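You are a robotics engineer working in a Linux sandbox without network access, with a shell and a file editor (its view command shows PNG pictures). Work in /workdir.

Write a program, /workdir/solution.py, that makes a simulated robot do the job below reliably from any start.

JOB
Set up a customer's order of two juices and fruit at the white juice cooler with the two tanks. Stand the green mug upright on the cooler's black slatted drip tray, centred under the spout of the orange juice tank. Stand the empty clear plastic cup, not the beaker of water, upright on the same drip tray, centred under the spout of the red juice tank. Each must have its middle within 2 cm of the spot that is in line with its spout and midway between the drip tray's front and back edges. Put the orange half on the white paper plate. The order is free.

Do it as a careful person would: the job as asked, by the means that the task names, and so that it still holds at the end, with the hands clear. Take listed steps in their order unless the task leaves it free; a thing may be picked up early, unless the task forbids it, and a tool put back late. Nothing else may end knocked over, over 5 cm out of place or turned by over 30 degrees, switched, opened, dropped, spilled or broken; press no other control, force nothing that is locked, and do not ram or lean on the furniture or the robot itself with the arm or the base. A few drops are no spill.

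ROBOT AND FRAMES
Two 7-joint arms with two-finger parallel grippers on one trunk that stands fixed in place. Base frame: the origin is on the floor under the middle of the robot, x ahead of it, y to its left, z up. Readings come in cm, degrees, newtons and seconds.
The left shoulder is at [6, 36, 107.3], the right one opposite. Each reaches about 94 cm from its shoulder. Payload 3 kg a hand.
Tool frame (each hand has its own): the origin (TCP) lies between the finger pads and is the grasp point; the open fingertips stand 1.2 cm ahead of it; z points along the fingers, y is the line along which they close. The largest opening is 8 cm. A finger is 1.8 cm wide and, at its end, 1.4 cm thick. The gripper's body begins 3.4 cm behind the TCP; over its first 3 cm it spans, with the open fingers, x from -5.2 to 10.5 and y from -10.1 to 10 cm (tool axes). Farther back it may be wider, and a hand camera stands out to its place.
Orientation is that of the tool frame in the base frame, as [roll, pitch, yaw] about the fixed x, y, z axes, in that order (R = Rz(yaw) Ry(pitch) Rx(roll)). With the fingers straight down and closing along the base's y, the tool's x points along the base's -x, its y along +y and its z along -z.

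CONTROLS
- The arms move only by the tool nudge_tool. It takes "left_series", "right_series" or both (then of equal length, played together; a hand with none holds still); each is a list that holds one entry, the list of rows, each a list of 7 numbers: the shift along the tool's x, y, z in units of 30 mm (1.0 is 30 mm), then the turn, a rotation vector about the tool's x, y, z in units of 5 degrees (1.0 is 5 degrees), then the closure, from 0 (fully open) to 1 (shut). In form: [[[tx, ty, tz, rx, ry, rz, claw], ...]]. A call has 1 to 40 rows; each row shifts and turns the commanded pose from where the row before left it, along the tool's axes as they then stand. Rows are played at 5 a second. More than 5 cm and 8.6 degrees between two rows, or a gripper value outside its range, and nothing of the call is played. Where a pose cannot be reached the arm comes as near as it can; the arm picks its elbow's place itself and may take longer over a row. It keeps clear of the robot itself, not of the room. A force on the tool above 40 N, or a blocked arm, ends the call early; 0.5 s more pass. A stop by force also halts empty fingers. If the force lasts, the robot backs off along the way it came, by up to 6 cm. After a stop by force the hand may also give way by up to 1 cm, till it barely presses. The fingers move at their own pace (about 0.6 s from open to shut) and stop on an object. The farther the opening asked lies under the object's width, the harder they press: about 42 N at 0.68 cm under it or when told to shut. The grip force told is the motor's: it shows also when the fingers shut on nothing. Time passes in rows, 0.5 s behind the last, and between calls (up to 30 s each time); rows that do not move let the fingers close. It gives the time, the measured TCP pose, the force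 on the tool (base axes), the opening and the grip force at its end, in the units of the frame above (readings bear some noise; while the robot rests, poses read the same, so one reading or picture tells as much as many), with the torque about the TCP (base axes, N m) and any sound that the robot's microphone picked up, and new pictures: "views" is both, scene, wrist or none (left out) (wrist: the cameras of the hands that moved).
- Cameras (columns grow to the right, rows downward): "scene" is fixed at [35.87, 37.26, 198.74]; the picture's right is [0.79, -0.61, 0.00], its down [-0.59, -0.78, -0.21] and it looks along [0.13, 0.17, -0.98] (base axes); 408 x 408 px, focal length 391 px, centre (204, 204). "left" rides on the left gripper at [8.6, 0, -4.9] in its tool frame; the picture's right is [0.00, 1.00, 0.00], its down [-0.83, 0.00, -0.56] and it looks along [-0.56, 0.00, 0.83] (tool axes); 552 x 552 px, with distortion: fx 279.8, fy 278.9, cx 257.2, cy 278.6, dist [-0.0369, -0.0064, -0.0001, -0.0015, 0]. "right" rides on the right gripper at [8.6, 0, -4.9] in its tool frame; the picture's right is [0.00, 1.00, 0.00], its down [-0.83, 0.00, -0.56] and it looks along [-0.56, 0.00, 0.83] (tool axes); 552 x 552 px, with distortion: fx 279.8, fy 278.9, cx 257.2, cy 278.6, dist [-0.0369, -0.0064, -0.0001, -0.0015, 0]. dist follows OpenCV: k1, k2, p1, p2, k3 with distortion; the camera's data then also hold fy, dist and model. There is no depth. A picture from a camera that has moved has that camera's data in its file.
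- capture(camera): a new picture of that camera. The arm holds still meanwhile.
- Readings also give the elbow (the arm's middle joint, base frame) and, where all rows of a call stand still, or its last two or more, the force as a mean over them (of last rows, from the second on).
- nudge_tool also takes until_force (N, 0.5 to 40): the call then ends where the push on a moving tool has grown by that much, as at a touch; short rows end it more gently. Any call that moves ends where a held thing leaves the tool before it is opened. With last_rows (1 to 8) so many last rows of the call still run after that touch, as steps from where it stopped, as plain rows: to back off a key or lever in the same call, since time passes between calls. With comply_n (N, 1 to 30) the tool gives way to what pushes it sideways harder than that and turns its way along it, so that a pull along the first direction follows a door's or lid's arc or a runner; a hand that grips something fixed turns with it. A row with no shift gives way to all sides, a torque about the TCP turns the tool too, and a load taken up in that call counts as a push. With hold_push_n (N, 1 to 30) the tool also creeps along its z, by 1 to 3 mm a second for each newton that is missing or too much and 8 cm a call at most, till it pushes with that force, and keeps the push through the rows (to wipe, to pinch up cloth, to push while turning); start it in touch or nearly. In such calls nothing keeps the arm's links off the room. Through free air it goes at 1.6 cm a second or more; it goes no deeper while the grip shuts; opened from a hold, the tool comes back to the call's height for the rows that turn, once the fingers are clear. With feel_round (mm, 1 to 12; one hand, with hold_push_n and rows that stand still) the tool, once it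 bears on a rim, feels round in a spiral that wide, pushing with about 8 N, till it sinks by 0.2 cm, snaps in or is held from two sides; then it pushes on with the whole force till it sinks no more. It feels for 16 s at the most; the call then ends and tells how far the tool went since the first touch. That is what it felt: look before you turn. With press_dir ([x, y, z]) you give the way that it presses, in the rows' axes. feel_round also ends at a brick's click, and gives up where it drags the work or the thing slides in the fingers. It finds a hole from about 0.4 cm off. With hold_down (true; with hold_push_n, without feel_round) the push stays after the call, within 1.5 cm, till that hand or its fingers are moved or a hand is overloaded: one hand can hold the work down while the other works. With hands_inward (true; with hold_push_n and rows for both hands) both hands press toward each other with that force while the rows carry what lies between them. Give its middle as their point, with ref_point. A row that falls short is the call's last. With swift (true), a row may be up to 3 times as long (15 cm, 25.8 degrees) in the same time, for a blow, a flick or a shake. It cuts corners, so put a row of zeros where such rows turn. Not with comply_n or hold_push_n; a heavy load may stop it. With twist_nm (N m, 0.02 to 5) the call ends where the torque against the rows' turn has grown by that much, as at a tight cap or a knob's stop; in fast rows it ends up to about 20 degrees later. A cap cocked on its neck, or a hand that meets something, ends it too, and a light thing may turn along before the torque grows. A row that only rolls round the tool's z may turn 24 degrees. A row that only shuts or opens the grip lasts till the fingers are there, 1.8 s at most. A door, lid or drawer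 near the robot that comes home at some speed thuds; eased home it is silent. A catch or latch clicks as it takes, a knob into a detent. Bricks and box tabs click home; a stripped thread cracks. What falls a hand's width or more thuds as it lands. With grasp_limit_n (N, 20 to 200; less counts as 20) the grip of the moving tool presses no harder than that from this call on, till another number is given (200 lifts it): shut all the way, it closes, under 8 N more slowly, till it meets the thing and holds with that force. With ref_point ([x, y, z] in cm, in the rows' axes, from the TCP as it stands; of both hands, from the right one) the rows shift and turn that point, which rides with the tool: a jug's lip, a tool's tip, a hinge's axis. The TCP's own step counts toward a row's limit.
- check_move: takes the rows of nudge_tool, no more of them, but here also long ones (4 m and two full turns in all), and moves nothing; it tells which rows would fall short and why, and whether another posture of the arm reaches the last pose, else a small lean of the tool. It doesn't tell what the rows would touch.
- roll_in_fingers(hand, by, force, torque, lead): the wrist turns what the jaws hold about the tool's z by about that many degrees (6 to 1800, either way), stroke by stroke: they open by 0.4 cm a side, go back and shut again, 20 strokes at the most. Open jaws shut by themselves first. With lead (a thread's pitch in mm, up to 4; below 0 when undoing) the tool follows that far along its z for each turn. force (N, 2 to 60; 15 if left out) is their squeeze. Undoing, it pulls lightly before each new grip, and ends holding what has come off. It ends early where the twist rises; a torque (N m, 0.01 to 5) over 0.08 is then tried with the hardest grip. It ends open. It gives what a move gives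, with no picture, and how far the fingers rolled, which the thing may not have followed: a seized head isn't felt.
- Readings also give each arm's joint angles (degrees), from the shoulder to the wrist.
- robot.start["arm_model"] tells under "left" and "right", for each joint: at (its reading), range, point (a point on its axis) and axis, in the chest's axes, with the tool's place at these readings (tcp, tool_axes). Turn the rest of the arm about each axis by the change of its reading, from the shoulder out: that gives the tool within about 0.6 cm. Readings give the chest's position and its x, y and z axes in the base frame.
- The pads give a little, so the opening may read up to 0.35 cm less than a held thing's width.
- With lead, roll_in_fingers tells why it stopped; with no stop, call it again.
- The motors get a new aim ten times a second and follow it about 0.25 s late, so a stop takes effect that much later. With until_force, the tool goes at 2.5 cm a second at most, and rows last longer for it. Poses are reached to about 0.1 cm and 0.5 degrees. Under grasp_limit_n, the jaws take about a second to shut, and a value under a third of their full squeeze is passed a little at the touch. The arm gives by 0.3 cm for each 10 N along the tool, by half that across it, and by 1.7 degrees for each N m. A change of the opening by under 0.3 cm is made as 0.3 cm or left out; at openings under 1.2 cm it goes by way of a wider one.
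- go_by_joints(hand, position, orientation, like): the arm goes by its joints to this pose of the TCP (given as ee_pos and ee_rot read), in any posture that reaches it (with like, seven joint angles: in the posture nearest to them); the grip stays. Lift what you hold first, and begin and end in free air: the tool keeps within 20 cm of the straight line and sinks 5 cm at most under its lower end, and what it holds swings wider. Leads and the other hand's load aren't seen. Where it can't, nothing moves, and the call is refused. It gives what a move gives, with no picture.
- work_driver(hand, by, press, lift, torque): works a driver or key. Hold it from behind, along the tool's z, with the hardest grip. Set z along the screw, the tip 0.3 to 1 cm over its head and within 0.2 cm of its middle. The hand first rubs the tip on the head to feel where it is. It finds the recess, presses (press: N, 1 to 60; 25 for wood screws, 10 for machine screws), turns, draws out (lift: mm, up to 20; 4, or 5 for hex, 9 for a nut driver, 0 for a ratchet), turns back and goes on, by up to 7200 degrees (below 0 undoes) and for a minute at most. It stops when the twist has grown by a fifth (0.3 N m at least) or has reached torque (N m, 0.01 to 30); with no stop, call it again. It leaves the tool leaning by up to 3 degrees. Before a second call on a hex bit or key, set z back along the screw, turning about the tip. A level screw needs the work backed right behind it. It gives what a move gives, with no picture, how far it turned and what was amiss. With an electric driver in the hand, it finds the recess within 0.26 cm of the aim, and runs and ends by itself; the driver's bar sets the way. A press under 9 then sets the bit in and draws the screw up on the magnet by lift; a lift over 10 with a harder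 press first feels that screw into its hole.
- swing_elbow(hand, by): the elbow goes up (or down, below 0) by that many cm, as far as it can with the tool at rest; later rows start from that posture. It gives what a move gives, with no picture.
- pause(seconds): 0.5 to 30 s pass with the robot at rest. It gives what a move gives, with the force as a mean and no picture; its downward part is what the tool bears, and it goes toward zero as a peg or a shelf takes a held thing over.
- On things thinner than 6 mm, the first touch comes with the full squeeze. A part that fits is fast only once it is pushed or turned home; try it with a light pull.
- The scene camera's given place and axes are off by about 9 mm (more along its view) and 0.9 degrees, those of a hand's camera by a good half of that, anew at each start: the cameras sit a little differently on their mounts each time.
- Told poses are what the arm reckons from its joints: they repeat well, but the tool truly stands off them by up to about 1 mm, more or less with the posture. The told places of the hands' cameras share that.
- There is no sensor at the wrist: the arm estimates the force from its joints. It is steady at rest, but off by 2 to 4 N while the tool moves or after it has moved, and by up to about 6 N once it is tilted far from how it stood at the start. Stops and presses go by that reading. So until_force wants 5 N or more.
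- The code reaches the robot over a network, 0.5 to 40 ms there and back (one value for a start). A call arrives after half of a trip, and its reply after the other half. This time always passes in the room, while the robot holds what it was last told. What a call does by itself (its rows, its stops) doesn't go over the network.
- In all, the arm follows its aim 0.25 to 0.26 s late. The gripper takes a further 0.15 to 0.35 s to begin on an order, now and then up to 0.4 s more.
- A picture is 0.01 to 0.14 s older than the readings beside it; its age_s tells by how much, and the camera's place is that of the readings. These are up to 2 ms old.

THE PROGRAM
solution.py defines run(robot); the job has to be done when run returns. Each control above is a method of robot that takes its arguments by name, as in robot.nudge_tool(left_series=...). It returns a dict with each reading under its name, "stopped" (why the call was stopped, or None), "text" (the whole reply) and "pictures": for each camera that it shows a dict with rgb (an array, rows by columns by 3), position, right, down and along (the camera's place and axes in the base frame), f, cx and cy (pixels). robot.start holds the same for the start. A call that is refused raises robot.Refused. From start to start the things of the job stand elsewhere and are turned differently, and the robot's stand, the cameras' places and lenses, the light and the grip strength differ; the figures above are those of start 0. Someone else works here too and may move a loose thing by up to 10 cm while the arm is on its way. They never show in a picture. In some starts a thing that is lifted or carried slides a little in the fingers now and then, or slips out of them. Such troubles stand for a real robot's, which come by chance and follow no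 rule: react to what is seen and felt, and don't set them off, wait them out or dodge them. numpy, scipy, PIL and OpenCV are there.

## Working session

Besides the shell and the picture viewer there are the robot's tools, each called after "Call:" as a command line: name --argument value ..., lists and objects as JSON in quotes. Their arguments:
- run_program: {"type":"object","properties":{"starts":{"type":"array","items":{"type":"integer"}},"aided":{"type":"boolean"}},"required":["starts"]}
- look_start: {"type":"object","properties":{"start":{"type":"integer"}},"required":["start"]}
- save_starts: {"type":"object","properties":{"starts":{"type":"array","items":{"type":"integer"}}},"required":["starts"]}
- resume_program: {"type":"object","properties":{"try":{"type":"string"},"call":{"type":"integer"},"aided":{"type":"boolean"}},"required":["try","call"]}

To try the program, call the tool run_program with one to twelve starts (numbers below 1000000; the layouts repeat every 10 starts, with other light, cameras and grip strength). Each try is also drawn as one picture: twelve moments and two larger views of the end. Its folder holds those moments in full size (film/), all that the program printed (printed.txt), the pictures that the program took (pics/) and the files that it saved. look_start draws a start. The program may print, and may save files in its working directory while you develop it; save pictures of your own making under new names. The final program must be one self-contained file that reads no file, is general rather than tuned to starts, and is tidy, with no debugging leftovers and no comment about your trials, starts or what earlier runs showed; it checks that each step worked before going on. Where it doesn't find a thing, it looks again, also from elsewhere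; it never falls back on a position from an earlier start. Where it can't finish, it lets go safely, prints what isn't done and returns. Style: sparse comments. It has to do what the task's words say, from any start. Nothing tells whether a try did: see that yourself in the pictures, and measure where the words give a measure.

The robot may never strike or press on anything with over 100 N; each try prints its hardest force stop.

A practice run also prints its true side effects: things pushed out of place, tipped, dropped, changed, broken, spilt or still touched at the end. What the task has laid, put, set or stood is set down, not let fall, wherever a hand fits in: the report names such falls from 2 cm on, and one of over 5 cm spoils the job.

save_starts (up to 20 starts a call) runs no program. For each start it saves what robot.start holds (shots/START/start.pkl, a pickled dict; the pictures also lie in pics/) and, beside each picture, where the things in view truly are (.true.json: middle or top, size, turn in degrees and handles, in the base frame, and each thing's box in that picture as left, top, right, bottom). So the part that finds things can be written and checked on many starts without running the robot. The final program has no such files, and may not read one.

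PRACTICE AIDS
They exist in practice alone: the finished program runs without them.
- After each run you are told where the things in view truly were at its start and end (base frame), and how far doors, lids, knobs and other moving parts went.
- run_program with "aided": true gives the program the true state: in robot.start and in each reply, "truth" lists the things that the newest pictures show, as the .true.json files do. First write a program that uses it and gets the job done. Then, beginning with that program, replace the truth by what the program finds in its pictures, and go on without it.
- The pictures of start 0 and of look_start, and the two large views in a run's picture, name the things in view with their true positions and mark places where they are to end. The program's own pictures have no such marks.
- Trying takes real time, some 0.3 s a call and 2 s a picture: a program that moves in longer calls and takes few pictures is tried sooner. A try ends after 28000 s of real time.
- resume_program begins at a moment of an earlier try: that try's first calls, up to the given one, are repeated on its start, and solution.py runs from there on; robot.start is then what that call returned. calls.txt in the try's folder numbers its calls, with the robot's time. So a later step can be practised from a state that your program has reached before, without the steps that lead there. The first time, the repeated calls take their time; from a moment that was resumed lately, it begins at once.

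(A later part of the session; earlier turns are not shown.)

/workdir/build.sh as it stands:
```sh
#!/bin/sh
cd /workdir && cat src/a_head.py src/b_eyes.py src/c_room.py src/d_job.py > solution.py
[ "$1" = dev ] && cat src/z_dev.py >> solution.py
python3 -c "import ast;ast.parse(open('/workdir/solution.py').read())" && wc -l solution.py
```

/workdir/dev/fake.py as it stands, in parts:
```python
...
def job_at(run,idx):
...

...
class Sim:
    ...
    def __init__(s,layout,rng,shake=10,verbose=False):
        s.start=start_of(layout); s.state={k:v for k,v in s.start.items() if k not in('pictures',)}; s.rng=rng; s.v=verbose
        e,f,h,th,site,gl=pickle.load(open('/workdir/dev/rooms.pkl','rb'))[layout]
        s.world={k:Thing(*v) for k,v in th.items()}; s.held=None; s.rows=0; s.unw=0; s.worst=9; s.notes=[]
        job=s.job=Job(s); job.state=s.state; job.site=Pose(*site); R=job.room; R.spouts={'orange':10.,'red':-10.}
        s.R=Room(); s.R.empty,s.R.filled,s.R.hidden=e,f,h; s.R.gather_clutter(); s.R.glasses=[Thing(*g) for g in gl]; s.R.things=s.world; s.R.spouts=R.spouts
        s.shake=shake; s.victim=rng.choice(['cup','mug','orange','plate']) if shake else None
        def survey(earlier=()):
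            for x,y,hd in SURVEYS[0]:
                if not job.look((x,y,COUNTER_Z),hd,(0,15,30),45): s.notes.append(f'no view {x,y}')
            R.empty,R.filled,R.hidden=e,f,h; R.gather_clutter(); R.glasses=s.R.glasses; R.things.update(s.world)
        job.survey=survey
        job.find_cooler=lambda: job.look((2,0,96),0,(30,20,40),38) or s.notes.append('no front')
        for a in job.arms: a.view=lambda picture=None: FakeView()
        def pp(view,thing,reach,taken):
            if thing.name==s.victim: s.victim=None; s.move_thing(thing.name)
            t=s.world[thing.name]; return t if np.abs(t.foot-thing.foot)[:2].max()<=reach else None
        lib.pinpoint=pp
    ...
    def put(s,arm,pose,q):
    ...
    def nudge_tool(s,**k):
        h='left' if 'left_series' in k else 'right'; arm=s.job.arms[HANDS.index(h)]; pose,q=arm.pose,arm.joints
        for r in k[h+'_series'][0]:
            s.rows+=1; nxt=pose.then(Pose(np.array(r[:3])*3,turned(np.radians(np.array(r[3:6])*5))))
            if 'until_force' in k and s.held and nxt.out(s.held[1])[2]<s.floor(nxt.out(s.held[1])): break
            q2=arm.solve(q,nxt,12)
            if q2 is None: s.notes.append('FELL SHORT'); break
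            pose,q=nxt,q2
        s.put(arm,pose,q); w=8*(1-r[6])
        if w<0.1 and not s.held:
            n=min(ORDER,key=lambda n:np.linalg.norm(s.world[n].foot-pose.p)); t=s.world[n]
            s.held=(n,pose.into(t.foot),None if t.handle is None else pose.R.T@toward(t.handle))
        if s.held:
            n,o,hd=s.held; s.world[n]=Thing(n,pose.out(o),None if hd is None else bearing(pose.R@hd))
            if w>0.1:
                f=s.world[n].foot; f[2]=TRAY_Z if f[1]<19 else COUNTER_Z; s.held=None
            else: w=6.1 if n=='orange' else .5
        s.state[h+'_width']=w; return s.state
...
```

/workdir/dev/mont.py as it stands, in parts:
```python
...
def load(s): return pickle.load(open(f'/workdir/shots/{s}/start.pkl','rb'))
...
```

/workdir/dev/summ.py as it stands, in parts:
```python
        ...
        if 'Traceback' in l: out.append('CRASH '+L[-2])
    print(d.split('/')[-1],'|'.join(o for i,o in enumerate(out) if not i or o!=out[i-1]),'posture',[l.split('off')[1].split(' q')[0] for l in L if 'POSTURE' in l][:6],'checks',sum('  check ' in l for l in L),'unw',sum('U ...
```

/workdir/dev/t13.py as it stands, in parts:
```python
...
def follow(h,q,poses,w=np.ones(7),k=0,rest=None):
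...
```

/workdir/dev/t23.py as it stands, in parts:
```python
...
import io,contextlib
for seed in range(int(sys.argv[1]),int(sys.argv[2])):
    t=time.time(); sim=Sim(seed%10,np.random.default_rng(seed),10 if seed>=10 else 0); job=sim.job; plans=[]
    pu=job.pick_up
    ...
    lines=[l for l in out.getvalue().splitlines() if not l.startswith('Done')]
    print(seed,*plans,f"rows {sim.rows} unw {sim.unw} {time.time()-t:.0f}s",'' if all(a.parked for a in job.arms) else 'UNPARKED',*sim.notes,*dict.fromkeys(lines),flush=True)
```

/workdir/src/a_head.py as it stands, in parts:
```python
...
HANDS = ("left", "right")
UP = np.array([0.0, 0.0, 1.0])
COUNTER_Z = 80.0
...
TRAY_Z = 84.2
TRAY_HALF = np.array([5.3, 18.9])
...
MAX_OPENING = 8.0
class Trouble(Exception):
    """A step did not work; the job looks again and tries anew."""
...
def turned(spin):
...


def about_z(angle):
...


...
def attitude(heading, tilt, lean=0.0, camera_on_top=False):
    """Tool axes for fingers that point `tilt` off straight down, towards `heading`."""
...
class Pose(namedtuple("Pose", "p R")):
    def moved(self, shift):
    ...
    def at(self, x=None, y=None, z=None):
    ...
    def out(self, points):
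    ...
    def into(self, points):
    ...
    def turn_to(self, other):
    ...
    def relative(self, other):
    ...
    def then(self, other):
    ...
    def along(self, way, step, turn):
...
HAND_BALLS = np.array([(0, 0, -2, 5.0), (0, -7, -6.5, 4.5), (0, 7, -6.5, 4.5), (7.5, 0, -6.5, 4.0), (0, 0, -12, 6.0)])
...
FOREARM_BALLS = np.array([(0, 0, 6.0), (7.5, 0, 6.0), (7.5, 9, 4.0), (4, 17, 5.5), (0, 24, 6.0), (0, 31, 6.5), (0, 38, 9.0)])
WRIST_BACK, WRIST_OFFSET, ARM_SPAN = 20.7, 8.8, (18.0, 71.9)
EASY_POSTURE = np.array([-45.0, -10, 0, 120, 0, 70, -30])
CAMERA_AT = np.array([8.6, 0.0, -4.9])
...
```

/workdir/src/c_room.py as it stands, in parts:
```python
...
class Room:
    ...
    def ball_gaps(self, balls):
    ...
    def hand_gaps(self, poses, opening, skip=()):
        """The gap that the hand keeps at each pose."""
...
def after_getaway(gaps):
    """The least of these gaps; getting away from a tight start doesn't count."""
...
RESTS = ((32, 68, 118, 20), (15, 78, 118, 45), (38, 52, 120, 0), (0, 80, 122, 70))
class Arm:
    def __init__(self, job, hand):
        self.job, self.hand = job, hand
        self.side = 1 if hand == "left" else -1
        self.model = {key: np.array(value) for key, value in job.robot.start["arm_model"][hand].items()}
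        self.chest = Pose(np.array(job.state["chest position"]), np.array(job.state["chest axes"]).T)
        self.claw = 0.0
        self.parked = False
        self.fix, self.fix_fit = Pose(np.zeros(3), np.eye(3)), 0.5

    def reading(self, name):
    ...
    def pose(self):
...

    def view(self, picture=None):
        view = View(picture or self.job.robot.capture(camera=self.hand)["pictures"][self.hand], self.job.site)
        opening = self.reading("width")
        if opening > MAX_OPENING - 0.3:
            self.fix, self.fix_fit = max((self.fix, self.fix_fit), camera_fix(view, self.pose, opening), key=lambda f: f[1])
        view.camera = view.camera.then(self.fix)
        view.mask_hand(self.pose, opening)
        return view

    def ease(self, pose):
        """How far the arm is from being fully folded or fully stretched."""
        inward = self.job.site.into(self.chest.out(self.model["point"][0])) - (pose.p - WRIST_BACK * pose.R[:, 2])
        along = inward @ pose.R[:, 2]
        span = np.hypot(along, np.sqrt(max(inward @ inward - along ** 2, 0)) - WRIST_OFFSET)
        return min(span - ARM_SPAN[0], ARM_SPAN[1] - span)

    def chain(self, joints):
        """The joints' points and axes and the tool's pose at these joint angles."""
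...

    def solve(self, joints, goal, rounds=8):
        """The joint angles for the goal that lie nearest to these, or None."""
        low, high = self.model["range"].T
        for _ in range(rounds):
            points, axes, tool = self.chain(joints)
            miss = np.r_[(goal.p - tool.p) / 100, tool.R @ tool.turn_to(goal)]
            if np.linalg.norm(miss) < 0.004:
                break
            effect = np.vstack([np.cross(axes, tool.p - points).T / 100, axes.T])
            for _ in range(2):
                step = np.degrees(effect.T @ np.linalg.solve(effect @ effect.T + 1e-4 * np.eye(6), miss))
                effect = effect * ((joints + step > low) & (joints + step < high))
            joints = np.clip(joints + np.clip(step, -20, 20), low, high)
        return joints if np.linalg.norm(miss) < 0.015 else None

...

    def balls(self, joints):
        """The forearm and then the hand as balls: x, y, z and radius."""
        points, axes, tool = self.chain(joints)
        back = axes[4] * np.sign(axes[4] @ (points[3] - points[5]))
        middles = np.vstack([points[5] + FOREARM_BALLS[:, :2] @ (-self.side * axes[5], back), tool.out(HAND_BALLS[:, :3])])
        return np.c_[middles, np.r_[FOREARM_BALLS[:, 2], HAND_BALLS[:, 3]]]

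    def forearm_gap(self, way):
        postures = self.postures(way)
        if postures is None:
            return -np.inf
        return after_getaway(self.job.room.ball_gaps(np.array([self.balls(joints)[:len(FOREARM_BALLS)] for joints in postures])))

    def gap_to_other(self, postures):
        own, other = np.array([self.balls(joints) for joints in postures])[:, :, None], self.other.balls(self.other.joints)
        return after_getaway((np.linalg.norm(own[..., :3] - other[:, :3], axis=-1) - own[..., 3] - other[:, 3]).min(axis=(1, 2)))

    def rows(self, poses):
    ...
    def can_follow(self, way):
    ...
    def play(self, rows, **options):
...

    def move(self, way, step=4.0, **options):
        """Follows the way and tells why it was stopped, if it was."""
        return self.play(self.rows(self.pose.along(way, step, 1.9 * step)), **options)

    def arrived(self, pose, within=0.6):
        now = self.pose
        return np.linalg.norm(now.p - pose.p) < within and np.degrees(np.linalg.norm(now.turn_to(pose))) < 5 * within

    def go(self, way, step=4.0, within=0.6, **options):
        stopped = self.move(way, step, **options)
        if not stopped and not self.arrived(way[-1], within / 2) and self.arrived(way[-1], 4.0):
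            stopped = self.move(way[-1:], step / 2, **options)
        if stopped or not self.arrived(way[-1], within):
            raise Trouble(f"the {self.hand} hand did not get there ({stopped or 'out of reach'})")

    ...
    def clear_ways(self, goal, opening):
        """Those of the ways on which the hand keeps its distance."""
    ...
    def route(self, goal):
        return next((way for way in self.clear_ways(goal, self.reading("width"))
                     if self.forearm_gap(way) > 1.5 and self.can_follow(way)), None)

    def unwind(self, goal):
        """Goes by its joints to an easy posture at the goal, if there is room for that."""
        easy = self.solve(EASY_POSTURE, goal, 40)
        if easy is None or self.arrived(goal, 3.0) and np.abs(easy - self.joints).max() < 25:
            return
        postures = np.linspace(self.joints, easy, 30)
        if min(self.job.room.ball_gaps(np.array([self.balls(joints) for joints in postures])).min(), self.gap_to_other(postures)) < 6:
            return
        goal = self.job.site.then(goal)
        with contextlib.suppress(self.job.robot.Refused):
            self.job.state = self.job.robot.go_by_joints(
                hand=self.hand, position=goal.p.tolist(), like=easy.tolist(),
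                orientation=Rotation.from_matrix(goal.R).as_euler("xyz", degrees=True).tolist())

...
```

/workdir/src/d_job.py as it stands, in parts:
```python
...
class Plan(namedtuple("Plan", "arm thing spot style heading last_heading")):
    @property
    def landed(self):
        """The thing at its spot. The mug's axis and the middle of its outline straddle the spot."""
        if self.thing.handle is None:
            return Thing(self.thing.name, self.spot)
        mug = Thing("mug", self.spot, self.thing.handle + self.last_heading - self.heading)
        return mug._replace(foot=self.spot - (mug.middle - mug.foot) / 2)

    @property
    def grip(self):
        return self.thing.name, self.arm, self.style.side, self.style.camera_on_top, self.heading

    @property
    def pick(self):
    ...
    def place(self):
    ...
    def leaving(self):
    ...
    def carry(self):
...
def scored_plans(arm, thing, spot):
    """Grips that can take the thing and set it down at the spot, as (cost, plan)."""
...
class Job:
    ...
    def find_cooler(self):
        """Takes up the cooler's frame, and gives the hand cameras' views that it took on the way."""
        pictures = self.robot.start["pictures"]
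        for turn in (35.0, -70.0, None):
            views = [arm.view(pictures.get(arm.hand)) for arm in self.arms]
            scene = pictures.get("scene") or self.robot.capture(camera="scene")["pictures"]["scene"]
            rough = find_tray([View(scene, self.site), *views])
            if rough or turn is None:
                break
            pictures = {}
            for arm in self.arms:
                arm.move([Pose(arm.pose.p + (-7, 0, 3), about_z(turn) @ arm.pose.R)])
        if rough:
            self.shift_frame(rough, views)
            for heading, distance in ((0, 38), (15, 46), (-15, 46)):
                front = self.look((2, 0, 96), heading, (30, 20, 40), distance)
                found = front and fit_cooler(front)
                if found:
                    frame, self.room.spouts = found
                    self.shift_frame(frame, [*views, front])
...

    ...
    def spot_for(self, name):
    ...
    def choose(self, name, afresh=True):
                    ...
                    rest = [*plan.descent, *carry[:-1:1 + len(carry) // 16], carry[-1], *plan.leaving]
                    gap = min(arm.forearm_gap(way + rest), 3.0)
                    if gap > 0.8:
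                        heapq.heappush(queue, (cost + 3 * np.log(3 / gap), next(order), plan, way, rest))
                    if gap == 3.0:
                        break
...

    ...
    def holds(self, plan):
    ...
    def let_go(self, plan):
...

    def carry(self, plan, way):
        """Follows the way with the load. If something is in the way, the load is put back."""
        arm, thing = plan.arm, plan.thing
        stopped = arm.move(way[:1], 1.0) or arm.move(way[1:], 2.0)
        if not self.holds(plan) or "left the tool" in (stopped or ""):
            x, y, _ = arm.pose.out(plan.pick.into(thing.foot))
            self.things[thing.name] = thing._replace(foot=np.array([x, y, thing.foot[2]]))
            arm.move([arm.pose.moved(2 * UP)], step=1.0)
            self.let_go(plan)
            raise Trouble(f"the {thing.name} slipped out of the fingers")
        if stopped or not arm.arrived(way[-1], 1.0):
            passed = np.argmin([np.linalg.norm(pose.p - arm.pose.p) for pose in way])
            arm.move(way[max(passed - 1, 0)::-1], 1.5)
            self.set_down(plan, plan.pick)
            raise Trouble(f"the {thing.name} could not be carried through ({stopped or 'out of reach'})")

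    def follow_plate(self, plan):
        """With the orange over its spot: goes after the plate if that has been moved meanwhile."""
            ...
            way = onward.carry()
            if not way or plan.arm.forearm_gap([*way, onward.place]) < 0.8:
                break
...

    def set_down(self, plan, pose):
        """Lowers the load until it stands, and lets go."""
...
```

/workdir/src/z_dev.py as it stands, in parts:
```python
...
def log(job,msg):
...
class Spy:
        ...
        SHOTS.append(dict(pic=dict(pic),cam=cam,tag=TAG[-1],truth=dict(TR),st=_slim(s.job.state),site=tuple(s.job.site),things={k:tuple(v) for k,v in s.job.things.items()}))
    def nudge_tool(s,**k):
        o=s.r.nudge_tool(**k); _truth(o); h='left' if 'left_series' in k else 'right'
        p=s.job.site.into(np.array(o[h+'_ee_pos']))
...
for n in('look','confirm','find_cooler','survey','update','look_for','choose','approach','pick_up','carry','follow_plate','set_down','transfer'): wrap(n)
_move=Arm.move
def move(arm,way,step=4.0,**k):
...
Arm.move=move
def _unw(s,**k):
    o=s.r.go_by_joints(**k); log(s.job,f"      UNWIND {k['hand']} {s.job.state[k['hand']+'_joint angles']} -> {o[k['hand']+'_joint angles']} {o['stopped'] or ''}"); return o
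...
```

```bash
cd /workdir && python3 - <<'EOF'
import re
p='src/c_room.py'; s=open(p).read()
a=s.index('    def solve(self, joints, goal, rounds=8):'); b=s.index('    def balls(self, joints):')
s=s[:a]+'''    def leverage(self, joints):
        """The tool's pose, and how each joint shifts (in m) and turns it."""
        points, axes, tool = self.chain(joints)
        return tool, np.vstack([np.cross(axes, tool.p - points).T / 100, axes.T])

    def solve(self, joints, goal, rounds=8):
        """The joint angles for the goal that lie nearest to these, or None."""
        low, high = self.model["range"].T
        for _ in range(rounds):
            tool, effect = self.leverage(joints)
            miss = np.r_[(goal.p - tool.p) / 100, tool.R @ tool.turn_to(goal)]
            if np.linalg.norm(miss) < 0.004:
                break
            for _ in range(2):
                step = np.degrees(effect.T @ np.linalg.solve(effect @ effect.T + 1e-4 * np.eye(6), miss))
                effect = effect * ((joints + step > low) & (joints + step < high))
            joints = np.clip(joints + np.clip(step, -20, 20), low, high)
        return joints if np.linalg.norm(miss) < 0.015 else None

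    def postures(self, way, sway=0.0):
        """The joint angles along the way as far as the arm gets, and whether that is all of it.

        The arm moves its joints as little as it can; `sway` adds so many degrees of drift that leave the tool in place.
        """
        found, goals, idle = [self.joints], self.pose.along(way, 2.5, 6), np.eye(7)[0]
        for goal in goals:
            if sway:
                free = np.linalg.svd(self.leverage(found[-1])[1])[2][-1]
                idle = free * np.sign(free @ idle)
            joints = self.solve(np.clip(found[-1] + idle * sway / len(goals), *self.model["range"].T), goal)
            if joints is None:
                return found, False
            found.append(joints)
        return found, True

'''+s[b:]
open(p,'w').write(s)
EOF
cd dev && cat > t32.py <<'EOF'
from fake import *
job=job_at(sys.argv[1],int(sys.argv[2]))
name=sys.argv[3]
if len(sys.argv)>4:
    arm=job.arms[1]; r=job.site.relative(Pose(np.array([32,-68,118.]),attitude(-20,0))); Sim.put(type('S',(),dict(job=job,state=job.state))(),arm,r,arm.solve(EASY_POSTURE,r,40))
    class H: pass
    h=H(); h.job=job; h.state=job.state; Sim.put(h,arm,r,arm.solve(EASY_POSTURE,r,40)); job.state=h.state
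allp=sorted([(c,i,p) for arm in job.arms for i,(c,p) in enumerate(scored_plans(arm,job.things[name],job.spot_for(name)))],key=lambda e:e[:2])
seen=[]; n=0
for c,_,p in allp:
    key=(p.arm.hand,p.style,p.last_heading)
    if seen.count(key)>1: continue
    seen.append(key); carry=p.carry()
    if not carry: continue
    way=next(iter(p.arm.clear_ways(p.hover,p.opening)),None)
    if not way: continue
    W=way+[*p.descent,*carry,*p.leaving]
    g=lambda q: job.room.ball_gaps(p.arm.balls(q)[:7])
    P,ok=p.arm.postures(W); out=[]
    if not ok or min(map(g,P))<0.8: continue
    for sw in (-90,-45,0,45,90):
        Q,ok=p.arm.postures(W,sw); out.append('%5.1f%s'%(min(map(g,Q)),' ' if ok else '!'))
    print(round(c,1),p.arm.hand,p.style[:3:2],p.heading,p.last_heading,'ease %.1f %.1f'%(p.arm.ease(p.place),p.arm.ease(p.leaving[-1])),*out,P[-1].round(0))
    n+=1
    if n>22: break
EOF
OMP_NUM_THREADS=1 python3 t32.py 010_start57 8 cup; echo;  OMP_NUM_THREADS=1 python3 t32.py 010_start57 8 cup rest
```

```text
-6.3 right (30, 1) -30.0 0.0 ease 4.9 -2.3   1.5!  -1.1!   2.3    4.5!   9.9! [-64. -78.  66. 174.  90.  61. -67.]
-6.2 right (38, -1) -60.0 -30.0 ease 3.6 -4.1   3.3!   1.8    6.7    6.8    7.0  [  5. -32.  -7. 171. 101. -17. -76.]
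-6.1 right (38, -1) -60.0 -15.0 ease 4.6 -2.8   3.5!   1.6    7.9    6.7    7.1  [-48. -42.  36. 174.  90.  24. -74.]
-5.8 right (30, 1) -30.0 30.0 ease 4.8 -1.3   1.7    0.3    1.5    8.4   10.0  [ -81.  -86.   60.  174.   90.   92. -106.]
-5.8 right (38, -1) -60.0 0.0 ease 6.2 -0.5   3.0    1.0    7.7    8.5    9.2  [-32. -38.  11. 174.  73.  24. -83.]
-5.7 right (22, 1) -30.0 15.0 ease 6.2 -0.0  -0.5   -0.6    2.3    6.3    9.1  [-61. -68.  55. 173.  74.  61. -79.]
-5.6 right (38, 1) -30.0 0.0 ease 3.6 -4.5   4.2!   1.0    7.2    7.2    9.7  [  22.  -35.  -14.  171.  105.  -18. -106.]
-5.6 right (38, -1) -45.0 -30.0 ease 3.6 -4.1   3.3!   1.2    6.6    6.9    7.0  [  6. -32.  -7. 171. 101. -18. -76.]
-5.6 right (38, -1) -45.0 -15.0 ease 4.6 -2.8   3.5!   1.3    7.6    6.5    6.9  [-46. -40.  34. 174.  90.  23. -75.]
-5.4 right (30, 1) -15.0 0.0 ease 4.9 -2.3   1.1!  -1.6!   2.4    3.9!  10.4! [-64. -78.  66. 174.  90.  61. -67.]
-5.3 right (30, 1) 30.0 30.0 ease 4.8 -1.3   0.4    0.4    1.0    1.2   12.3  [ -81.  -85.   60.  174.   90.   91. -106.]
-5.2 right (30, 1) -30.0 -15.0 ease 6.0 -1.2   0.2!  -1.8!   4.7    8.1    9.9  [-63. -86.  73. 173.  90.  63. -47.]
-5.2 right (38, -1) -45.0 0.0 ease 6.2 -0.5   3.0    0.7    7.5    8.3    8.9  [-34. -38.  12. 174.  74.  25. -83.]
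-5.1 right (38, 1) 30.0 0.0 ease 3.6 -4.5   1.8    5.8    6.8    6.6   12.3  [  22.  -35.  -14.  171.  105.  -18. -106.]
-5.1 right (22, 1) -15.0 15.0 ease 6.2 -0.0  -0.6   -0.4    2.5    6.5    9.8  [-60. -67.  54. 173.  74.  59. -79.]
-5.0 right (38, 1) -30.0 -15.0 ease 4.6 -3.5   2.5!  -0.4!   5.0    5.5    9.6  [ -4. -26.  16. 168. 111. -15. -89.]
-4.9 right (30, 1) 30.0 45.0 ease 6.2 0.7   0.3    0.9    1.9    2.2   12.4  [ -55.  -51.   31.  173.   65.   60. -116.]
-4.6 right (30, 1) -15.0 45.0 ease 6.2 0.7   0.3    0.7    1.9    2.3   12.0  [ -54.  -50.   30.  173.   64.   59. -116.]
-4.4 right (38, -1) -45.0 15.0 ease 8.5 2.5   1.5   -0.8    5.4    6.5    7.4  [ -4. -39. -29. 174.  36.  20. -75.]
-4.3 right (30, 1) -15.0 -15.0 ease 6.0 -1.2   0.0!  -2.1!   4.8    7.6    9.5  [-62. -83.  72. 173.  89.  59. -47.]
-4.3 right (38, 1) 30.0 -15.0 ease 4.6 -3.5   0.2!   1.0    1.5    5.4    5.4  [ 32. -27. -17. 171.  93. -30. -75.]
-1.4 left (46, 1) 30.0 -15.0 ease 0.1 2.9   9.4    9.4    9.1    8.3    7.5  [-74. -81. 104.  57.  45.  46.  51.]
-1.0 left (46, 1) -30.0 -15.0 ease 0.1 2.9   9.4    9.3    3.5    2.9    2.6  [-77. -72. 117.  59.  26.  41.  58.]

-6.2 right (38, -1) -60.0 -30.0 ease 3.6 -4.1   3.3!   3.3!   2.3    6.9    6.9  [  4. -31.  -6. 171. 102. -17. -77.]
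-6.1 right (38, -1) -60.0 -15.0 ease 4.6 -2.8   3.5!   3.4!   2.4    6.5    6.7  [-45. -39.  33. 173.  90.  21. -76.]
-5.8 right (38, -1) -60.0 0.0 ease 6.2 -0.5   3.0    2.9    1.7    8.1    8.1  [-92. -84.  66. 174. 104.  89. -85.]
-5.6 right (38, 1) -30.0 0.0 ease 3.6 -4.5   4.3!   4.3!   1.8    7.2    8.1  [  19.  -34.  -12.  170.  108.  -17. -109.]
-5.6 right (38, -1) -45.0 -30.0 ease 3.6 -4.1   3.3!   3.3!   2.1    6.9    6.9  [  1. -31.  -3. 170. 106. -15. -81.]
-5.6 right (38, -1) -45.0 -15.0 ease 4.6 -2.8   3.5!   3.4!   2.1    7.9    6.5  [-44. -38.  32. 173.  90.  20. -76.]
-5.3 right (30, 1) 30.0 30.0 ease 4.8 -1.3   0.4    0.4    1.0    1.1    8.1  [ -81.  -85.   60.  174.   90.   91. -106.]
-5.2 right (38, -1) -45.0 0.0 ease 6.2 -0.5   3.0    2.9    1.5    8.0    8.1  [-90. -80.  64. 173. 102.  85. -86.]
-5.1 right (38, 1) 30.0 0.0 ease 3.6 -4.5   1.7    5.5    6.9    6.6    6.8  [  21.  -35.  -14.  171.  106.  -18. -107.]
-4.9 right (30, 1) 30.0 45.0 ease 6.2 0.7   0.3    1.0    1.9    2.2    8.1  [ -55.  -51.   31.  173.   65.   60. -116.]
-4.5 right (46, -1) -60.0 -15.0 ease 3.9 -4.4   5.6    5.5    5.1    8.1!   8.1! [ -26.  -37.   15.  173.  113.   10. -102.]
-4.3 right (46, -1) -60.0 0.0 ease 5.2 -2.3   5.5!   5.4!   5.0    8.1!   8.1! [ -33.  -37.   11.  173.   93.   25. -102.]
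-4.3 right (46, -1) -60.0 -30.0 ease 3.1 -5.6   4.9    4.9    4.5    8.1!   8.1! [-43. -42.  44. 174. 122.   8. -83.]
-4.3 right (38, 1) 30.0 -15.0 ease 4.6 -3.5   0.2!   0.9    1.5    5.3    5.7  [ 31. -27. -16. 171.  93. -29. -75.]
-4.2 right (46, 1) 30.0 15.0 ease 2.5 -5.7   6.5    5.1    3.5    2.7    2.0  [  24.  -48.  -30.  174.  106.  -11. -134.]
-4.1 right (46, -1) -60.0 -45.0 ease 2.5 -6.0   3.9    3.9    3.6    7.3!   7.3! [-48. -42.  61. 173. 118.  -1. -54.]
-3.9 right (46, -1) -45.0 -15.0 ease 3.9 -4.4   5.6    5.5    5.3    8.1!   8.1! [ -28.  -37.   16.  173.  112.   10. -101.]
-3.9 right (46, 1) 30.0 0.0 ease 3.1 -5.9   5.5    4.1    2.3    1.5    1.1  [ -15.  -38.   19.  173.  123.    5. -118.]
-3.7 right (46, 1) -30.0 15.0 ease 2.5 -5.7   5.3!   5.3!   5.7    7.7!   8.1! [  24.  -48.  -30.  174.  106.  -11. -133.]
-3.7 right (46, -1) -45.0 0.0 ease 5.2 -2.3   5.5!   5.4!   5.1    8.1!   8.1! [ -41.  -38.   19.  174.   95.   30. -101.]
-3.7 right (46, -1) -45.0 -30.0 ease 3.1 -5.6   4.9    4.9    4.7    8.1!   8.1! [-42. -41.  43. 173. 123.   8. -85.]
-3.6 right (46, 1) -30.0 0.0 ease 3.1 -5.9   5.3    5.3    4.9    7.7!   8.1! [ -15.  -38.   19.  173.  123.    4. -119.]
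-3.5 right (46, -1) -45.0 -45.0 ease 2.5 -6.0   3.9    3.9    3.7    7.3!   7.3! [-48. -43.  61. 174. 117.  -1. -53.]
```

```bash
cd /workdir && cp -r src src_v2 && python3 - <<'EOF'
p='src/c_room.py'; s=open(p).read()
a=s.index('    def postures(self, way, sway=0.0):'); b=s.index('    def balls(self, joints):')
s=s[:a]+'''    def postures(self, way, joints=None):
        """The joint angles along the way, as the arm moves them as little as it can, and whether it gets to the end."""
        found = [self.joints if joints is None else joints]
        for goal in self.pose.along(way, 2.5, 6):
            joints = self.solve(found[-1], goal)
            if joints is None:
                return found, False
            found.append(joints)
        return found, True

    def swings(self):
        """Other postures for the present pose, each with how much higher its elbow lies."""
        def rise(joints):
            return self.chain(joints)[0][3, 2] - self.chain(self.joints)[0][3, 2]

        for way in (1, -1):
            joints = self.joints
            for _ in range(6):
                idle = 12 * np.linalg.svd(self.leverage(joints)[1])[2][-1]
                idle *= np.sign(way * (rise(joints + idle) - rise(joints - idle)))
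                swung = self.solve(np.clip(joints + idle, *self.model["range"].T), self.pose)
                if swung is None or way * (rise(swung) - rise(joints)) < 0.2:
                    break
                joints = swung
                yield rise(joints), joints

'''+s[b:]
a=s.index('    def forearm_gap(self, way):'); b=s.index('    def gap_to_other(self, postures):')
s=s[:a]+'''    def forearm_gap(self, postures):
        return after_getaway(self.job.room.ball_gaps(np.array([self.balls(joints)[:len(FOREARM_BALLS)] for joints in postures])))

    def room_along(self, way, joints=None):
        """The least gap that the forearm keeps on a way that the arm can follow."""
        postures, whole = self.postures(way, joints)
        return self.forearm_gap(postures) if whole else -np.inf

'''+s[b:]
s=s.replace('''        postures = self.postures(way)
        if postures is None or self.gap_to_other(postures) < 5:''','''        postures, whole = self.postures(way)
        if not whole or self.gap_to_other(postures) < 5:''')
a=s.index('    def move(self, way, step=4.0, **options):'); b=s.index('    def arrived(self')
s=s[:a]+'''    def move(self, way, step, **options):
        """Follows a short way and tells why it was stopped, if it was."""
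        return self.play(self.rows(self.pose.along(way, step, 1.9 * step)), **options)

    def travel(self, way, step, **options):
        """Follows a long way. The arm picks its own posture, so the less room the forearm has, the oftener that is checked."""
        poses = self.pose.along(way, step, 1.9 * step)
        while poses:
            if self.room_along(poses) < 3:
                self.make_room(poses)
            count = int(max(3 * self.forearm_gap(self.postures(poses)[0]), 5) / step)
            stretch, poses = poses[:count], poses[count:]
            if self.forearm_gap(self.postures(stretch)[0]) < 0.3:
                return "no room for the forearm"
            stopped = self.play(self.rows(stretch), **options)
            if stopped:
                return stopped
        return None

    def make_room(self, way):
        """Swings the elbow if that leaves the forearm more room on this way."""
        choices = [(min(self.room_along(way, joints), 6) - 0.03 * np.abs(joints - self.joints).max(), rise)
                   for rise, joints in self.swings() if self.forearm_gap([joints]) > 2 and self.gap_to_other([joints]) > 5]
        room, rise = max(choices, default=(-np.inf, 0))
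        if room > self.room_along(way) + 0.5:
            with contextlib.suppress(self.job.robot.Refused):
                self.job.state = self.job.robot.swing_elbow(hand=self.hand, by=float(rise))

'''+s[b:]
s=s.replace('''        stopped = self.move(way, step, **options)
        if not stopped and not self.arrived''','''        stopped = self.travel(way, step, **options)
        if not stopped and not self.arrived''')
s=s.replace("if self.forearm_gap(way) > 1.5 and self.can_follow(way)), None)","if self.room_along(way) > 1.5 and self.can_follow(way)), None)")
a=s.index('    def unwind(self, goal):')
s=s[:a]+'''    def roomy(self, postures):
        """Whether hand and forearm keep well away from the counter, the other arm and the hand's own shoulder."""
        balls = np.array([self.balls(joints) for joints in postures])
        hand = balls[:, len(FOREARM_BALLS):]
        from_shoulder = hand[..., :3] - self.shoulder
        from_shoulder[..., 2] = np.maximum(from_shoulder[..., 2], 0)
        from_shoulder = (np.linalg.norm(from_shoulder, axis=-1) - hand[..., 3] - SHOULDER_RADIUS).min(axis=1)
        return min(after_getaway(self.job.room.ball_gaps(balls)), after_getaway(from_shoulder), self.gap_to_other(postures)) > 5

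    def unwind(self, goal):
        """Goes by its joints to an easy posture at the goal, in a roundabout way where the straight one has no room."""
        easy = self.solve(EASY_POSTURE, goal, 40)
        if easy is None or self.arrived(goal, 3.0) and np.abs(easy - self.joints).max() < 25:
            return
        for spread in np.linspace(0, 80, 200):
            bend = np.clip((self.joints + easy) / 2 + self.dice.normal(0, spread, 7), *0.95 * self.model["range"].T)
            postures = np.vstack([np.linspace(self.joints, bend, 16), np.linspace(bend, easy, 16)[1:]])
            if self.roomy(postures):
                break
        else:
            return
        with contextlib.suppress(self.job.robot.Refused):
            for joints in [easy] if self.arrived(goal, 3.0) and not spread else postures[5::5]:
                pose = self.job.site.then(self.chain(joints)[2])
                self.job.state = self.job.robot.go_by_joints(
                    hand=self.hand, position=pose.p.tolist(), like=joints.tolist(),
                    orientation=Rotation.from_matrix(pose.R).as_euler("xyz", degrees=True).tolist())
                if self.job.state["stopped"] or np.abs(self.joints - joints).max() > 15:
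                    break

    def park(self):
        """Draws back to the robot's side."""
        rests = [self.job.site.relative(Pose(np.array([x, self.side * y, z]), attitude(self.side * heading, 0)))
                 for x, y, z, heading in RESTS]
        rests = [rest for rest in rests if self.job.room.hand_gaps([rest], MAX_OPENING)[0] > 8]
        for _ in range(4):
            if self.parked or not rests:
                return
            way = next(filter(None, map(self.route, rests)), None)
            if way:
                self.travel(way, 4.0)
            else:
                self.back_away()
            rest = way[-1] if way else rests[0]
            self.unwind(rest)
            self.parked = self.arrived(rest, 3.0)

    def back_away(self):
        """Takes the hand a little way out from whatever it is near."""
        goals = [self.pose.moved((x, y, z)) for x in (-9, -5, 0) for y in (0, -7, 7) for z in (3, 8)]
        gaps = self.job.room.hand_gaps([*goals, self.pose], self.reading("width"))
        goals = [goal for gap, goal in zip(gaps, goals) if gaps[-1] < 8 and gap > gaps[-1] + 2]
        way = next(filter(None, map(self.route, goals)), None)
        if way:
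            self.travel(way, 4.0)
'''
s=s.replace('''        self.parked = False
        self.fix, self.fix_fit''','''        self.parked = False
        self.dice = np.random.default_rng(0)
        self.fix, self.fix_fit''')
s=s.replace('''    def view(self, picture=None):''','''    @property
    def shoulder(self):
        return self.job.site.into(self.chest.out(self.model["point"][0]))

    def view(self, picture=None):''')
s=s.replace('''inward = self.job.site.into(self.chest.out(self.model["point"][0])) - (pose.p''','''inward = self.shoulder - (pose.p''')
open(p,'w').write(s)
p='src/a_head.py'; s=open(p).read()
s=s.replace("EASY_POSTURE =","SHOULDER_RADIUS = 7.0\nEASY_POSTURE =")
open(p,'w').write(s)
p='src/d_job.py'; s=open(p).read()
s=s.replace("arm.forearm_gap(way + rest), 3.0)","arm.room_along(way + rest), 4.0)").replace("np.log(3 / gap)","np.log(4 / gap)").replace("if gap == 3.0:","if gap == 4.0:")
s=s.replace("plan.arm.forearm_gap([*way, onward.place])","plan.arm.room_along([*way, onward.place])")
s=s.replace("about_z(turn) @ arm.pose.R)])","about_z(turn) @ arm.pose.R)], step=4.0)")
s=s.replace("arm.move(way[:1], 1.0) or arm.move(way[1:], 2.0)","arm.move(way[:1], 1.0) or arm.travel(way[1:], 2.0)")
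open(p,'w').write(s)
EOF
cd dev && cat > t33.py <<'EOF'
from fake import *
job=job_at('010_start57',12); arm=job.arms[1]
class R(Still):
    def go_by_joints(s,hand,position,orientation,like):
        h=type('H',(),{})(); h.job=job; h.state=job.state; Sim.put(h,arm,arm.chain(np.array(like))[2],like); print(np.round(like),arm.chain(np.array(like))[2].p,job.room.ball_gaps(arm.balls(np.array(like))).round(1)); return h.state
job.robot=R(job.robot.start)
t=time.time(); arm.park(); print(arm.parked,time.time()-t)
EOF
OMP_NUM_THREADS=1 python3 t33.py
```

```text
[-142.   55.  114.  158.  128.  -28. -146.] [-11.71 -13.59  95.14] 9.3
[-137.   47.   70.  145.  102.  -24. -114.] [-25.59 -33.65  79.01] 11.6
[-132.   40.   26.  132.   77.  -20.  -82.] [-62.36 -42.18  73.41] 37.1
[-104.   18.   17.  131.   51.   12.  -65.] [-39.28 -57.71  89.47] 26.9
[-76.  -5.   7. 130.  25.  45. -47.] [-16.84 -48.33 105.34] 18.5
[-48. -27.  -3. 130.  -1.  77. -30.] [-13.85 -30.96 118.  ] 7.9
True 1.1205112934112549
```

```bash
cd /workdir && python3 - <<'EOF'
p='src/c_room.py'; s=open(p).read()
a=s.index('    def roomy(self, postures):'); b=s.index('    def unwind(self, goal):')
s=s[:a]+'''    def roomy(self, postures):
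        """Whether the arm keeps well away from everything, with the hand above the counter and ahead of the trunk."""
        balls = np.array([self.balls(joints) for joints in postures])
        middles, radii = balls[:, len(FOREARM_BALLS):, :3], HAND_BALLS[:, 3]
        from_shoulder = middles - self.shoulder
        from_shoulder[..., 2] = np.maximum(from_shoulder[..., 2], 0)
        gaps = [np.linalg.norm(from_shoulder, axis=-1) - radii - SHOULDER_RADIUS,
                middles[..., 2] - radii - COUNTER_Z, self.job.site.out(middles)[..., 0] + 15]
        gaps = [self.job.room.ball_gaps(balls), *(gap.min(axis=1) for gap in gaps)]
        return min(*map(after_getaway, gaps), self.gap_to_other(postures)) > 5

'''+s[b:]
open(p,'w').write(s)
EOF
cd dev; OMP_NUM_THREADS=1 python3 t33.py
```

```text
[-150.   37.  126.  150.  154.  -32. -175.] [-11.93 -12.72  99.13] 7.5
[-153.   12.   94.  130.  155.  -32. -172.] [-22.72 -38.66  98.96] 17.9
[-156.  -13.   62.  109.  156.  -31. -169.] [-47.88 -52.17 121.67] 23.6
[-120.  -18.   41.  116.  103.    5. -123.] [-30.72 -58.89 134.95] 23.0
[-84. -22.  19. 123.  51.  41. -76.] [ -9.36 -46.34 130.88] 12.6
[-48. -27.  -3. 130.  -1.  77. -30.] [-13.85 -30.96 118.  ] 7.9
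True 9.771347999572754
```

```bash
cd /workdir && grep -n -B7 -A6 "carry(.*slipped" runs/010_start53/log.txt runs/010_start56/log.txt | cut -d: -f2- | sed 's/^runs[^ ]*txt-//' | cut -c1-230; grep -h -A3 "pick_up(<.* orange" runs/010_start{44,47,48,50,52,55,59}/log.txt | cut -c1-150
```

```text
68-[138/364]       left 3 rows -> [20.  43.2 81.7] w 6.24 F [0.6, 0.5, 1.1]  
69-[139/364]   pick_up(<left orange [20.1 43.2 80. ] h None (25, 0, True) -7.5->-7.5>) -> None
70-[139/368]       left 4 rows -> [20.  43.2 85. ] w 6.24 F [0.8, 0.7, -1.7]  
 the held thing left the tool; the commanded pose is now the measured one 
72-[142/374]       left 2 rows -> [15.3 51.9 87.2] w 1.46 F [1.4, 0.2, 0.1]  
73-[144/378]       left 3 rows -> [15.3 51.9 87.2] w 7.99 F [1.5, 0.4, 0.4]  
74-[146/381]       left 5 rows -> [15.3 51.9 91.6] w 7.99 F [1.1, 0.2, 0.6]  
75:[147/381]   carry(<left orange [20.1 43.2 80. ] h None (25, 0, True) -7.5->-7.5>, [23]) TROUBLE the orange slipped out of the fingers
76-[147/381] transfer(orange) TROUBLE the orange slipped out of the fingers
77-[147/396]       left 26 rows -> [  9.4  51.9 103.2] w 7.99 F [0.9, 1.2, -0.5]  
78-[153/397]   look([15.3 51.9 83. ], 0, (10, 25, 0), 28) -> view16
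79-[153/398]   update(orange, view16) -> 2.43 now [16.13 49.56 80.  ] h None miss 24.21 TRUE [16.76 49.61 80.  ] h None tilt 0
80-[153/398] look_for(orange) -> None
81-[153/403]     choose(orange) -> (<left orange [16.1 49.6 80. ] h None (25, 0, True) 0.0->0.0>, (P[10.6 50.7 98.5], P[11.9 49.6 93.7]))
--
87-[166/438]       left 9 rows -> [16.9 49.8 81.6] w 7.99 F [-0.4, 0.7, 1.3]  
88-[168/442]       left 3 rows -> [16.9 49.7 81.6] w 6.24 F [-0.1, 0.9, 1.2]  
89-[170/442]   pick_up(<left orange [16.9 49.7 80. ] h None (25, 0, True) 0.0->0.0>) -> None
 the held thing left the tool; the commanded pose is now the measured one 
91-[172/449]       left 2 rows -> [16.8 49.8 87. ] w 2.16 F [0.7, 0.7, -0.9]  
92-[172/452]       left 3 rows -> [16.8 49.8 87.1] w 7.99 F [0.1, 1.0, -0.3]  
93-[174/456]       left 5 rows -> [16.8 49.8 91.5] w 7.99 F [0.0, 0.7, 0.0]  
94:[176/456]   carry(<left orange [16.9 49.7 80. ] h None (25, 0, True) 0.0->0.0>, [18]) TROUBLE the orange slipped out of the fingers
95-[176/456] transfer(orange) TROUBLE the orange slipped out of the fingers
96-[176/469]       left 24 rows -> [  5.8  49.6 101. ] w 7.99 F [0.8, 0.6, -0.1]  
97-[181/470]   look([16.8 49.8 83. ], 0, (10, 25, 0), 28) -> view19
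98-[181/470]   update(orange, view19) -> 0.88 now [15.94 49.62 80.  ] h None miss 24.07 TRUE [16.66 49.61 80.  ] h None tilt 0
99-[181/470] look_for(orange) -> None
100-[181/476]     choose(orange) -> (<left orange [15.9 49.6 80. ] h None (25, 0, True) 7.5->0.0>, (P[ 8.8 49.3 97.4], P[11.7 49.1 93.7]))
--
102-[186/506]       left 10 rows -> [26.8 56.5 81.6] w 7.96 F [-1.5, 0.9, -0.1]  
103-[189/511]       left 3 rows -> [26.9 56.5 81.6] w 6.14 F [-1.3, 0.9, -0.2]  
104-[191/511]   pick_up(<left orange [26.8 56.5 80. ] h None (18, 0, False) 0.0->0.0>) -> None
 the held thing left the tool; the commanded pose is now the measured one 
106-[193/519]       left 2 rows -> [26.7 56.6 86.9] w 2.02 F [-1.6, 1.2, -1.1]  
107-[194/523]       left 3 rows -> [26.8 56.5 87. ] w 7.94 F [-1.7, 0.4, -1.0]  
108-[195/527]       left 5 rows -> [26.8 56.5 91.5] w 7.94 F [-0.8, -0.1, 0.7]  
109:[197/527]   carry(<left orange [26.8 56.5 80. ] h None (18, 0, False) 0.0->0.0>, [18]) TROUBLE the orange slipped out of the fingers
110-[197/527] transfer(orange) TROUBLE the orange slipped out of the fingers
111-[197/530]       left 4 rows -> [ 20.8  56.5 103.1] w 7.94 F [-0.3, 0.5, 0.0]  
112-[198/531]   look([26.8 56.5 83. ], 0, (10, 25, 0), 28) -> view24
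113-[198/532]   update(orange, view24) -> 0.83 now [26.01 56.83 80.  ] h None miss 24.00 TRUE [26.78 56.69 80.  ] h None tilt 0
114-[198/532] look_for(orange) -> None
115-[198/538]     choose(orange) -> (<left orange [26.  56.8 80. ] h None (0, 0, False) -7.5->-7.5>, (P[23.4 56.7 98.7], P[26.  56.8 94.4]))
[136/359]   pick_up(<left orange [33.7 55.4 80. ] h None (25, 0, True) -30.0->-30.0>) -> None
[136/363]       left 4 rows -> [33.7 55.4 85. ] w 6.21 F [-0.9, 1.0, 0.0]  
[138/379]       left 20 rows -> [ 4.2 50.8 85.6] w 6.05 F [-1.3, 0.3, -1.1]  
[142/379]   carry(<left orange [33.7 55.4 80. ] h None (25, 0, True) -30.0->-30.0>, [21]) -> None
--
[165/471]   pick_up(<left orange [27.3 61.1 80. ] h None (0, 0, False) 15.0->15.0>) -> None
[165/476]       left 4 rows -> [27.4 61.2 84.8] w 6.15 F [-1.4, 0.1, -1.5]  
[166/490]       left 16 rows -> [11.7 78.6 85.3] w 6.15 F [0.0, -0.1, 0.5]  
[170/490]   carry(<left orange [27.3 61.1 80. ] h None (0, 0, False) 15.0->15.0>, [17]) -> None
--
[147/385]   pick_up(<left orange [-2.2 53.4 80. ] h None (0, 0, False) 7.5->0.0>) -> None
[147/390]       left 4 rows -> [-2.1 53.3 84.8] w 6.15 F [0.4, 0.8, -2.1]  
[148/402]       left 15 rows -> [ 3.6 73.8 85.2] w 6.15 F [-0.9, 0.2, -0.4]  
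[152/402]   carry(<left orange [-2.2 53.4 80. ] h None (0, 0, False) 7.5->0.0>, [16]) -> None
--
[122/347]   pick_up(<left orange [25.1 66.1 80. ] h None (0, 0, False) 7.5->0.0>) -> None
[122/352]       left 4 rows -> [25.  66.1 84.8] w 6.21 F [-0.6, -0.8, -2.3]  
[123/363]       left 15 rows -> [ 2.9 65.8 85.2] w 6.21 F [-0.2, -1.1, -1.6]  
[126/363]   carry(<left orange [25.1 66.1 80. ] h None (0, 0, False) 7.5->0.0>, [16]) -> None
--
[114/320]   pick_up(<left orange [26.6 65.4 80. ] h None (0, 0, False) 0.0->0.0>) -> None
[114/324]       left 4 rows -> [26.6 65.4 84.8] w 6.26 F [-0.8, 0.8, -0.9]  
[116/337]       left 18 rows -> [ 3.4 76.3 85.2] w 6.26 F [-2.2, 0.6, -2.8]  
[120/337]   carry(<left orange [26.6 65.4 80. ] h None (0, 0, False) 0.0->0.0>, [19]) -> None
--
[149/395]   pick_up(<left orange [38.5 55.9 80. ] h None (46, 0, True)s0.7 -22.5->-22.5>) -> None
[149/399]       left 4 rows -> [37.8 56.2 85. ] w 6.11 F [2.5, 0.3, -2.9]  
[150/414]       left 25 rows -> [ 7.  75.  85.6] w 6.11 F [1.3, 0.2, -3.8]  
[156/414]   carry(<left orange [38.5 55.9 80. ] h None (46, 0, True)s0.7 -22.5->-22.5>, [26]) -> None
--
[176/466]   pick_up(<left orange [24.7 67.5 80. ] h None (25, 0, True) 30.0->0.0>) -> None
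[176/469]       left 4 rows -> [24.7 67.6 85.1] w 6.12 F [-1.3, -1.2, -1.4]  
[177/479]       left 11 rows -> [ 8.4 70.5 85.4] w 6.01 F [0.7, -1.7, -1.3]  
[180/479]   carry(<left orange [24.7 67.5 80. ] h None (25, 0, True) 30.0->0.0>, [12]) -> None
```

```bash
cd /workdir && python3 - <<'EOF'
p='src/d_job.py'; s=open(p).read()
a=s.index('    def carry(self, plan, way):'); b=s.index('    def follow_plate(self, plan):')
s=s[:a]+'''    def carry(self, plan, way):
        """Follows the way with the load. If something is in the way, the load is taken back and set down."""
        arm, name = plan.arm, plan.thing.name
        stopped = arm.move(way[:1], 1.0) or arm.travel(way[1:], 2.0)
        if not self.holds(plan) or "left the tool" in (stopped or ""):
            self.things[name] = plan.lowered
            arm.move([arm.pose.moved(2 * UP)], step=1.0)
            self.let_go(plan)
            raise Trouble(f"the {name} slipped out of the fingers")
        if stopped or not arm.arrived(way[-1], 1.0):
            passed = np.argmin([np.linalg.norm(pose.p - arm.pose.p) for pose in way])
            arm.travel(way[max(passed - 1, 0)::-1], 1.5)
            self.things[name] = plan.lowered
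            self.set_down(plan, arm.pose.at(z=plan.pick.p[2] - plan.thing.foot[2] + self.things[name].foot[2]))
            raise Trouble(f"the {name} could not be carried through ({stopped or 'out of reach'})")

'''+s[b:]
s=s.replace('''    @property
    def grip(self):''','''    @property
    def lowered(self):
        """The held thing as it would stand straight under the hand."""
        foot = self.arm.pose.out(self.pick.into(self.thing.foot))
        foot[2] = TRAY_Z if (np.abs(foot[:2]) < TRAY_HALF).all() else COUNTER_Z
        return self.thing._replace(foot=foot)

    @property
    def grip(self):''')
open(p,'w').write(s)
p='src/z_dev.py'; s=open(p).read()
a=s.index('_move=Arm.move'); b=s.index('def _unw(')
s=s[:a]+'''_play=Arm.play
def play(arm,rows,**k):
    way=[arm.pose]
    for r in rows: way.append(way[-1].then(Pose(np.array(r[:3])*3,turned(np.radians(np.array(r[3:6])*5)))))
    P,ok=arm.postures(way[1:]); r=_play(arm,rows,**k); g=arm.job.room.ball_gaps(arm.balls(arm.joints)[:7])
    d=np.abs(P[-1]-arm.joints).max()
    if (d>12 and not r) or g<2.5: log(arm.job,f"      POSTURE off {d:.0f} gap {g:.1f} q {arm.joints.round(0)} pred {P[-1].round(0)} {ok}")
    return r
Arm.play=play
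_travel=Arm.travel
def travel(arm,*a,**k):
    r=_travel(arm,*a,**k)
    if r and 'no room' in r: log(arm.job,f"      NOROOM {arm.hand} {arm.joints.round(0)}")
    return r
Arm.travel=travel
def _swing(s,**k):
    h=k['hand']; o=s.r.swing_elbow(**k); log(s.job,f"      SWING {h} {k['by']:.1f} {s.job.state[h+'_joint angles']} -> {o[h+'_joint angles']} dz {o[h+'_elbow'][2]-s.job.state[h+'_elbow'][2]:.1f} {o['stopped'] or ''}"); return o
Spy.swing_elbow=_swing
'''+s[b:]
open(p,'w').write(s)
p='dev/fake.py'; s=open(p).read()
s=s.replace('''    def nudge_tool(s,**k):
        h=''','''    def swing_elbow(s,hand,by):
        arm=s.job.arms[HANDS.index(hand)]; q=min(arm.swings(),key=lambda e:abs(e[0]-by))[1]; s.notes.append(f'swing{hand[0]}{by:.0f}'); s.put(arm,arm.pose,q); return s.state
    def nudge_tool(s,**k):
        s.calls=getattr(s,'calls',0)+1
        h=''')
s=s.replace('''            pose,q=nxt,q2
''','''            pose,q=nxt,q2
            if s.drift and np.abs(r[:3]).max()>0.4:
                n=np.linalg.svd(arm.leverage(q)[1])[2][-1]; n*=np.sign(n@s.idle); s.idle=n
                q2=arm.solve(np.clip(q+s.drift*n,*arm.model['range'].T),pose)
                if q2 is not None: q=q2
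            g=s.R.ball_gaps(arm.balls(q)[:7]); s.worst=min(s.worst,g)
''')
s=s.replace("s.worst=9;","s.worst=9; s.drift=0; s.idle=np.eye(7)[0];")
open(p,'w').write(s)
p='dev/t23.py'; s=open(p).read()
s=s.replace("job=sim.job;","job=sim.job; sim.drift=float(sys.argv[4]) if len(sys.argv)>4 else 0;").replace("int(sys.argv[2])):","int(sys.argv[2]),int(sys.argv[3]) if len(sys.argv)>3 else 1):").replace("rows {sim.rows}","calls {sim.calls} worst {sim.worst:.1f} rows {sim.rows}")
open(p,'w').write(s)
EOF
sed -i "s/'unw',sum('UNWIND' in l for l in L)/'unw',sum('UNWIND' in l for l in L),'swing',sum('SWING' in l for l in L),'noroom',sum('NOROOM' in l for l in L)/" dev/summ.py
cd dev; export OMP_NUM_THREADS=1; nproc; (timeout 550 python3 t23.py 0 10 > o1.txt 2>&1 &  timeout 550 python3 t23.py 7 48 10 1.5 > o2.txt 2>&1; wait); cat o1.txt o2.txt
```

```text
1
0 lc30/+1/0>15 lm30/+1/15>30 lo0/+0/8>0 calls 55 worst 6.0 rows 390 unw 1 7s 
1 rc38/-1/-30>-30 rm30/+1/30>30 lo25/+0T/8>0 calls 59 worst 7.7 rows 481 unw 4 11s 
2 lc30/+1/15>15 lm30/+1/15>30 lo18/+0/0>0 calls 54 worst 6.5 rows 390 unw 2 7s 
3 rc30/+1/15>15 lm30/+1/0>15 lo25/+0T/-8>-8 calls 61 worst 8.1 rows 495 unw 4 7s 
4 rc30/-1/-60>-15 lm38/-1/-75>-45 lo25/+0T/-30>-30 calls 66 worst 2.8 rows 484 unw 4 12s 
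5 rc30/+1/15>15 lm30/+1/15>30 lo46/+0T/-30>-22 calls 61 worst 5.2 rows 473 unw 3 8s 
6 rc38/-1/-60>-30 lm30/+1/15>30 lo18/+0/0>0 calls 61 worst 4.4 rows 458 unw 3 10s 
7 rc38/+1/30>30 lm30/+1/15>30 lo0/+0/22>22 calls 63 worst 6.8 rows 433 unw 8 13s  far unwind far unwind far unwind far unwind far unwind far unwind
8 rc30/-1/0>-15 lm30/+1/15>15 lo0/+0/0>0 calls 59 worst 5.5 rows 439 unw 4 8s 
9 rc30/+1/-15>15 lm30/+1/30>30 lo25/+0T/30>0 calls 59 worst 6.0 rows 464 unw 5 8s 
7 rc38/+1/30>30 lm30/+1/15>30 lo0/+0/22>22 calls 59 worst 3.8 rows 427 unw 10 13s  far unwind far unwind far unwind far unwind far unwind far unwind
17 rc38/+1/30>30 lm30/+1/15>30 lo0/+0/22>22 calls 61 worst 7.5 rows 431 unw 10 16s  far unwind far unwind far unwind far unwind far unwind far unwind moved orange [22. 60.]
27 rc38/-1/-30>-30 lm30/+1/15>30 lo0/+0/22>22 calls 64 worst 7.4 rows 448 unw 4 16s  moved cup [ 3. 29.]
37 rc38/-1/-30>-30 lm30/+1/15>30 lo0/+0/22>22 calls 65 worst 6.5 rows 448 unw 4 17s  moved cup [ 6. 29.]
47 rc38/+1/-15>30 lm30/+1/15>30 lo0/+0/22>22 calls 63 worst 6.9 rows 446 unw 4 16s  moved cup [ 3. 24.]
```

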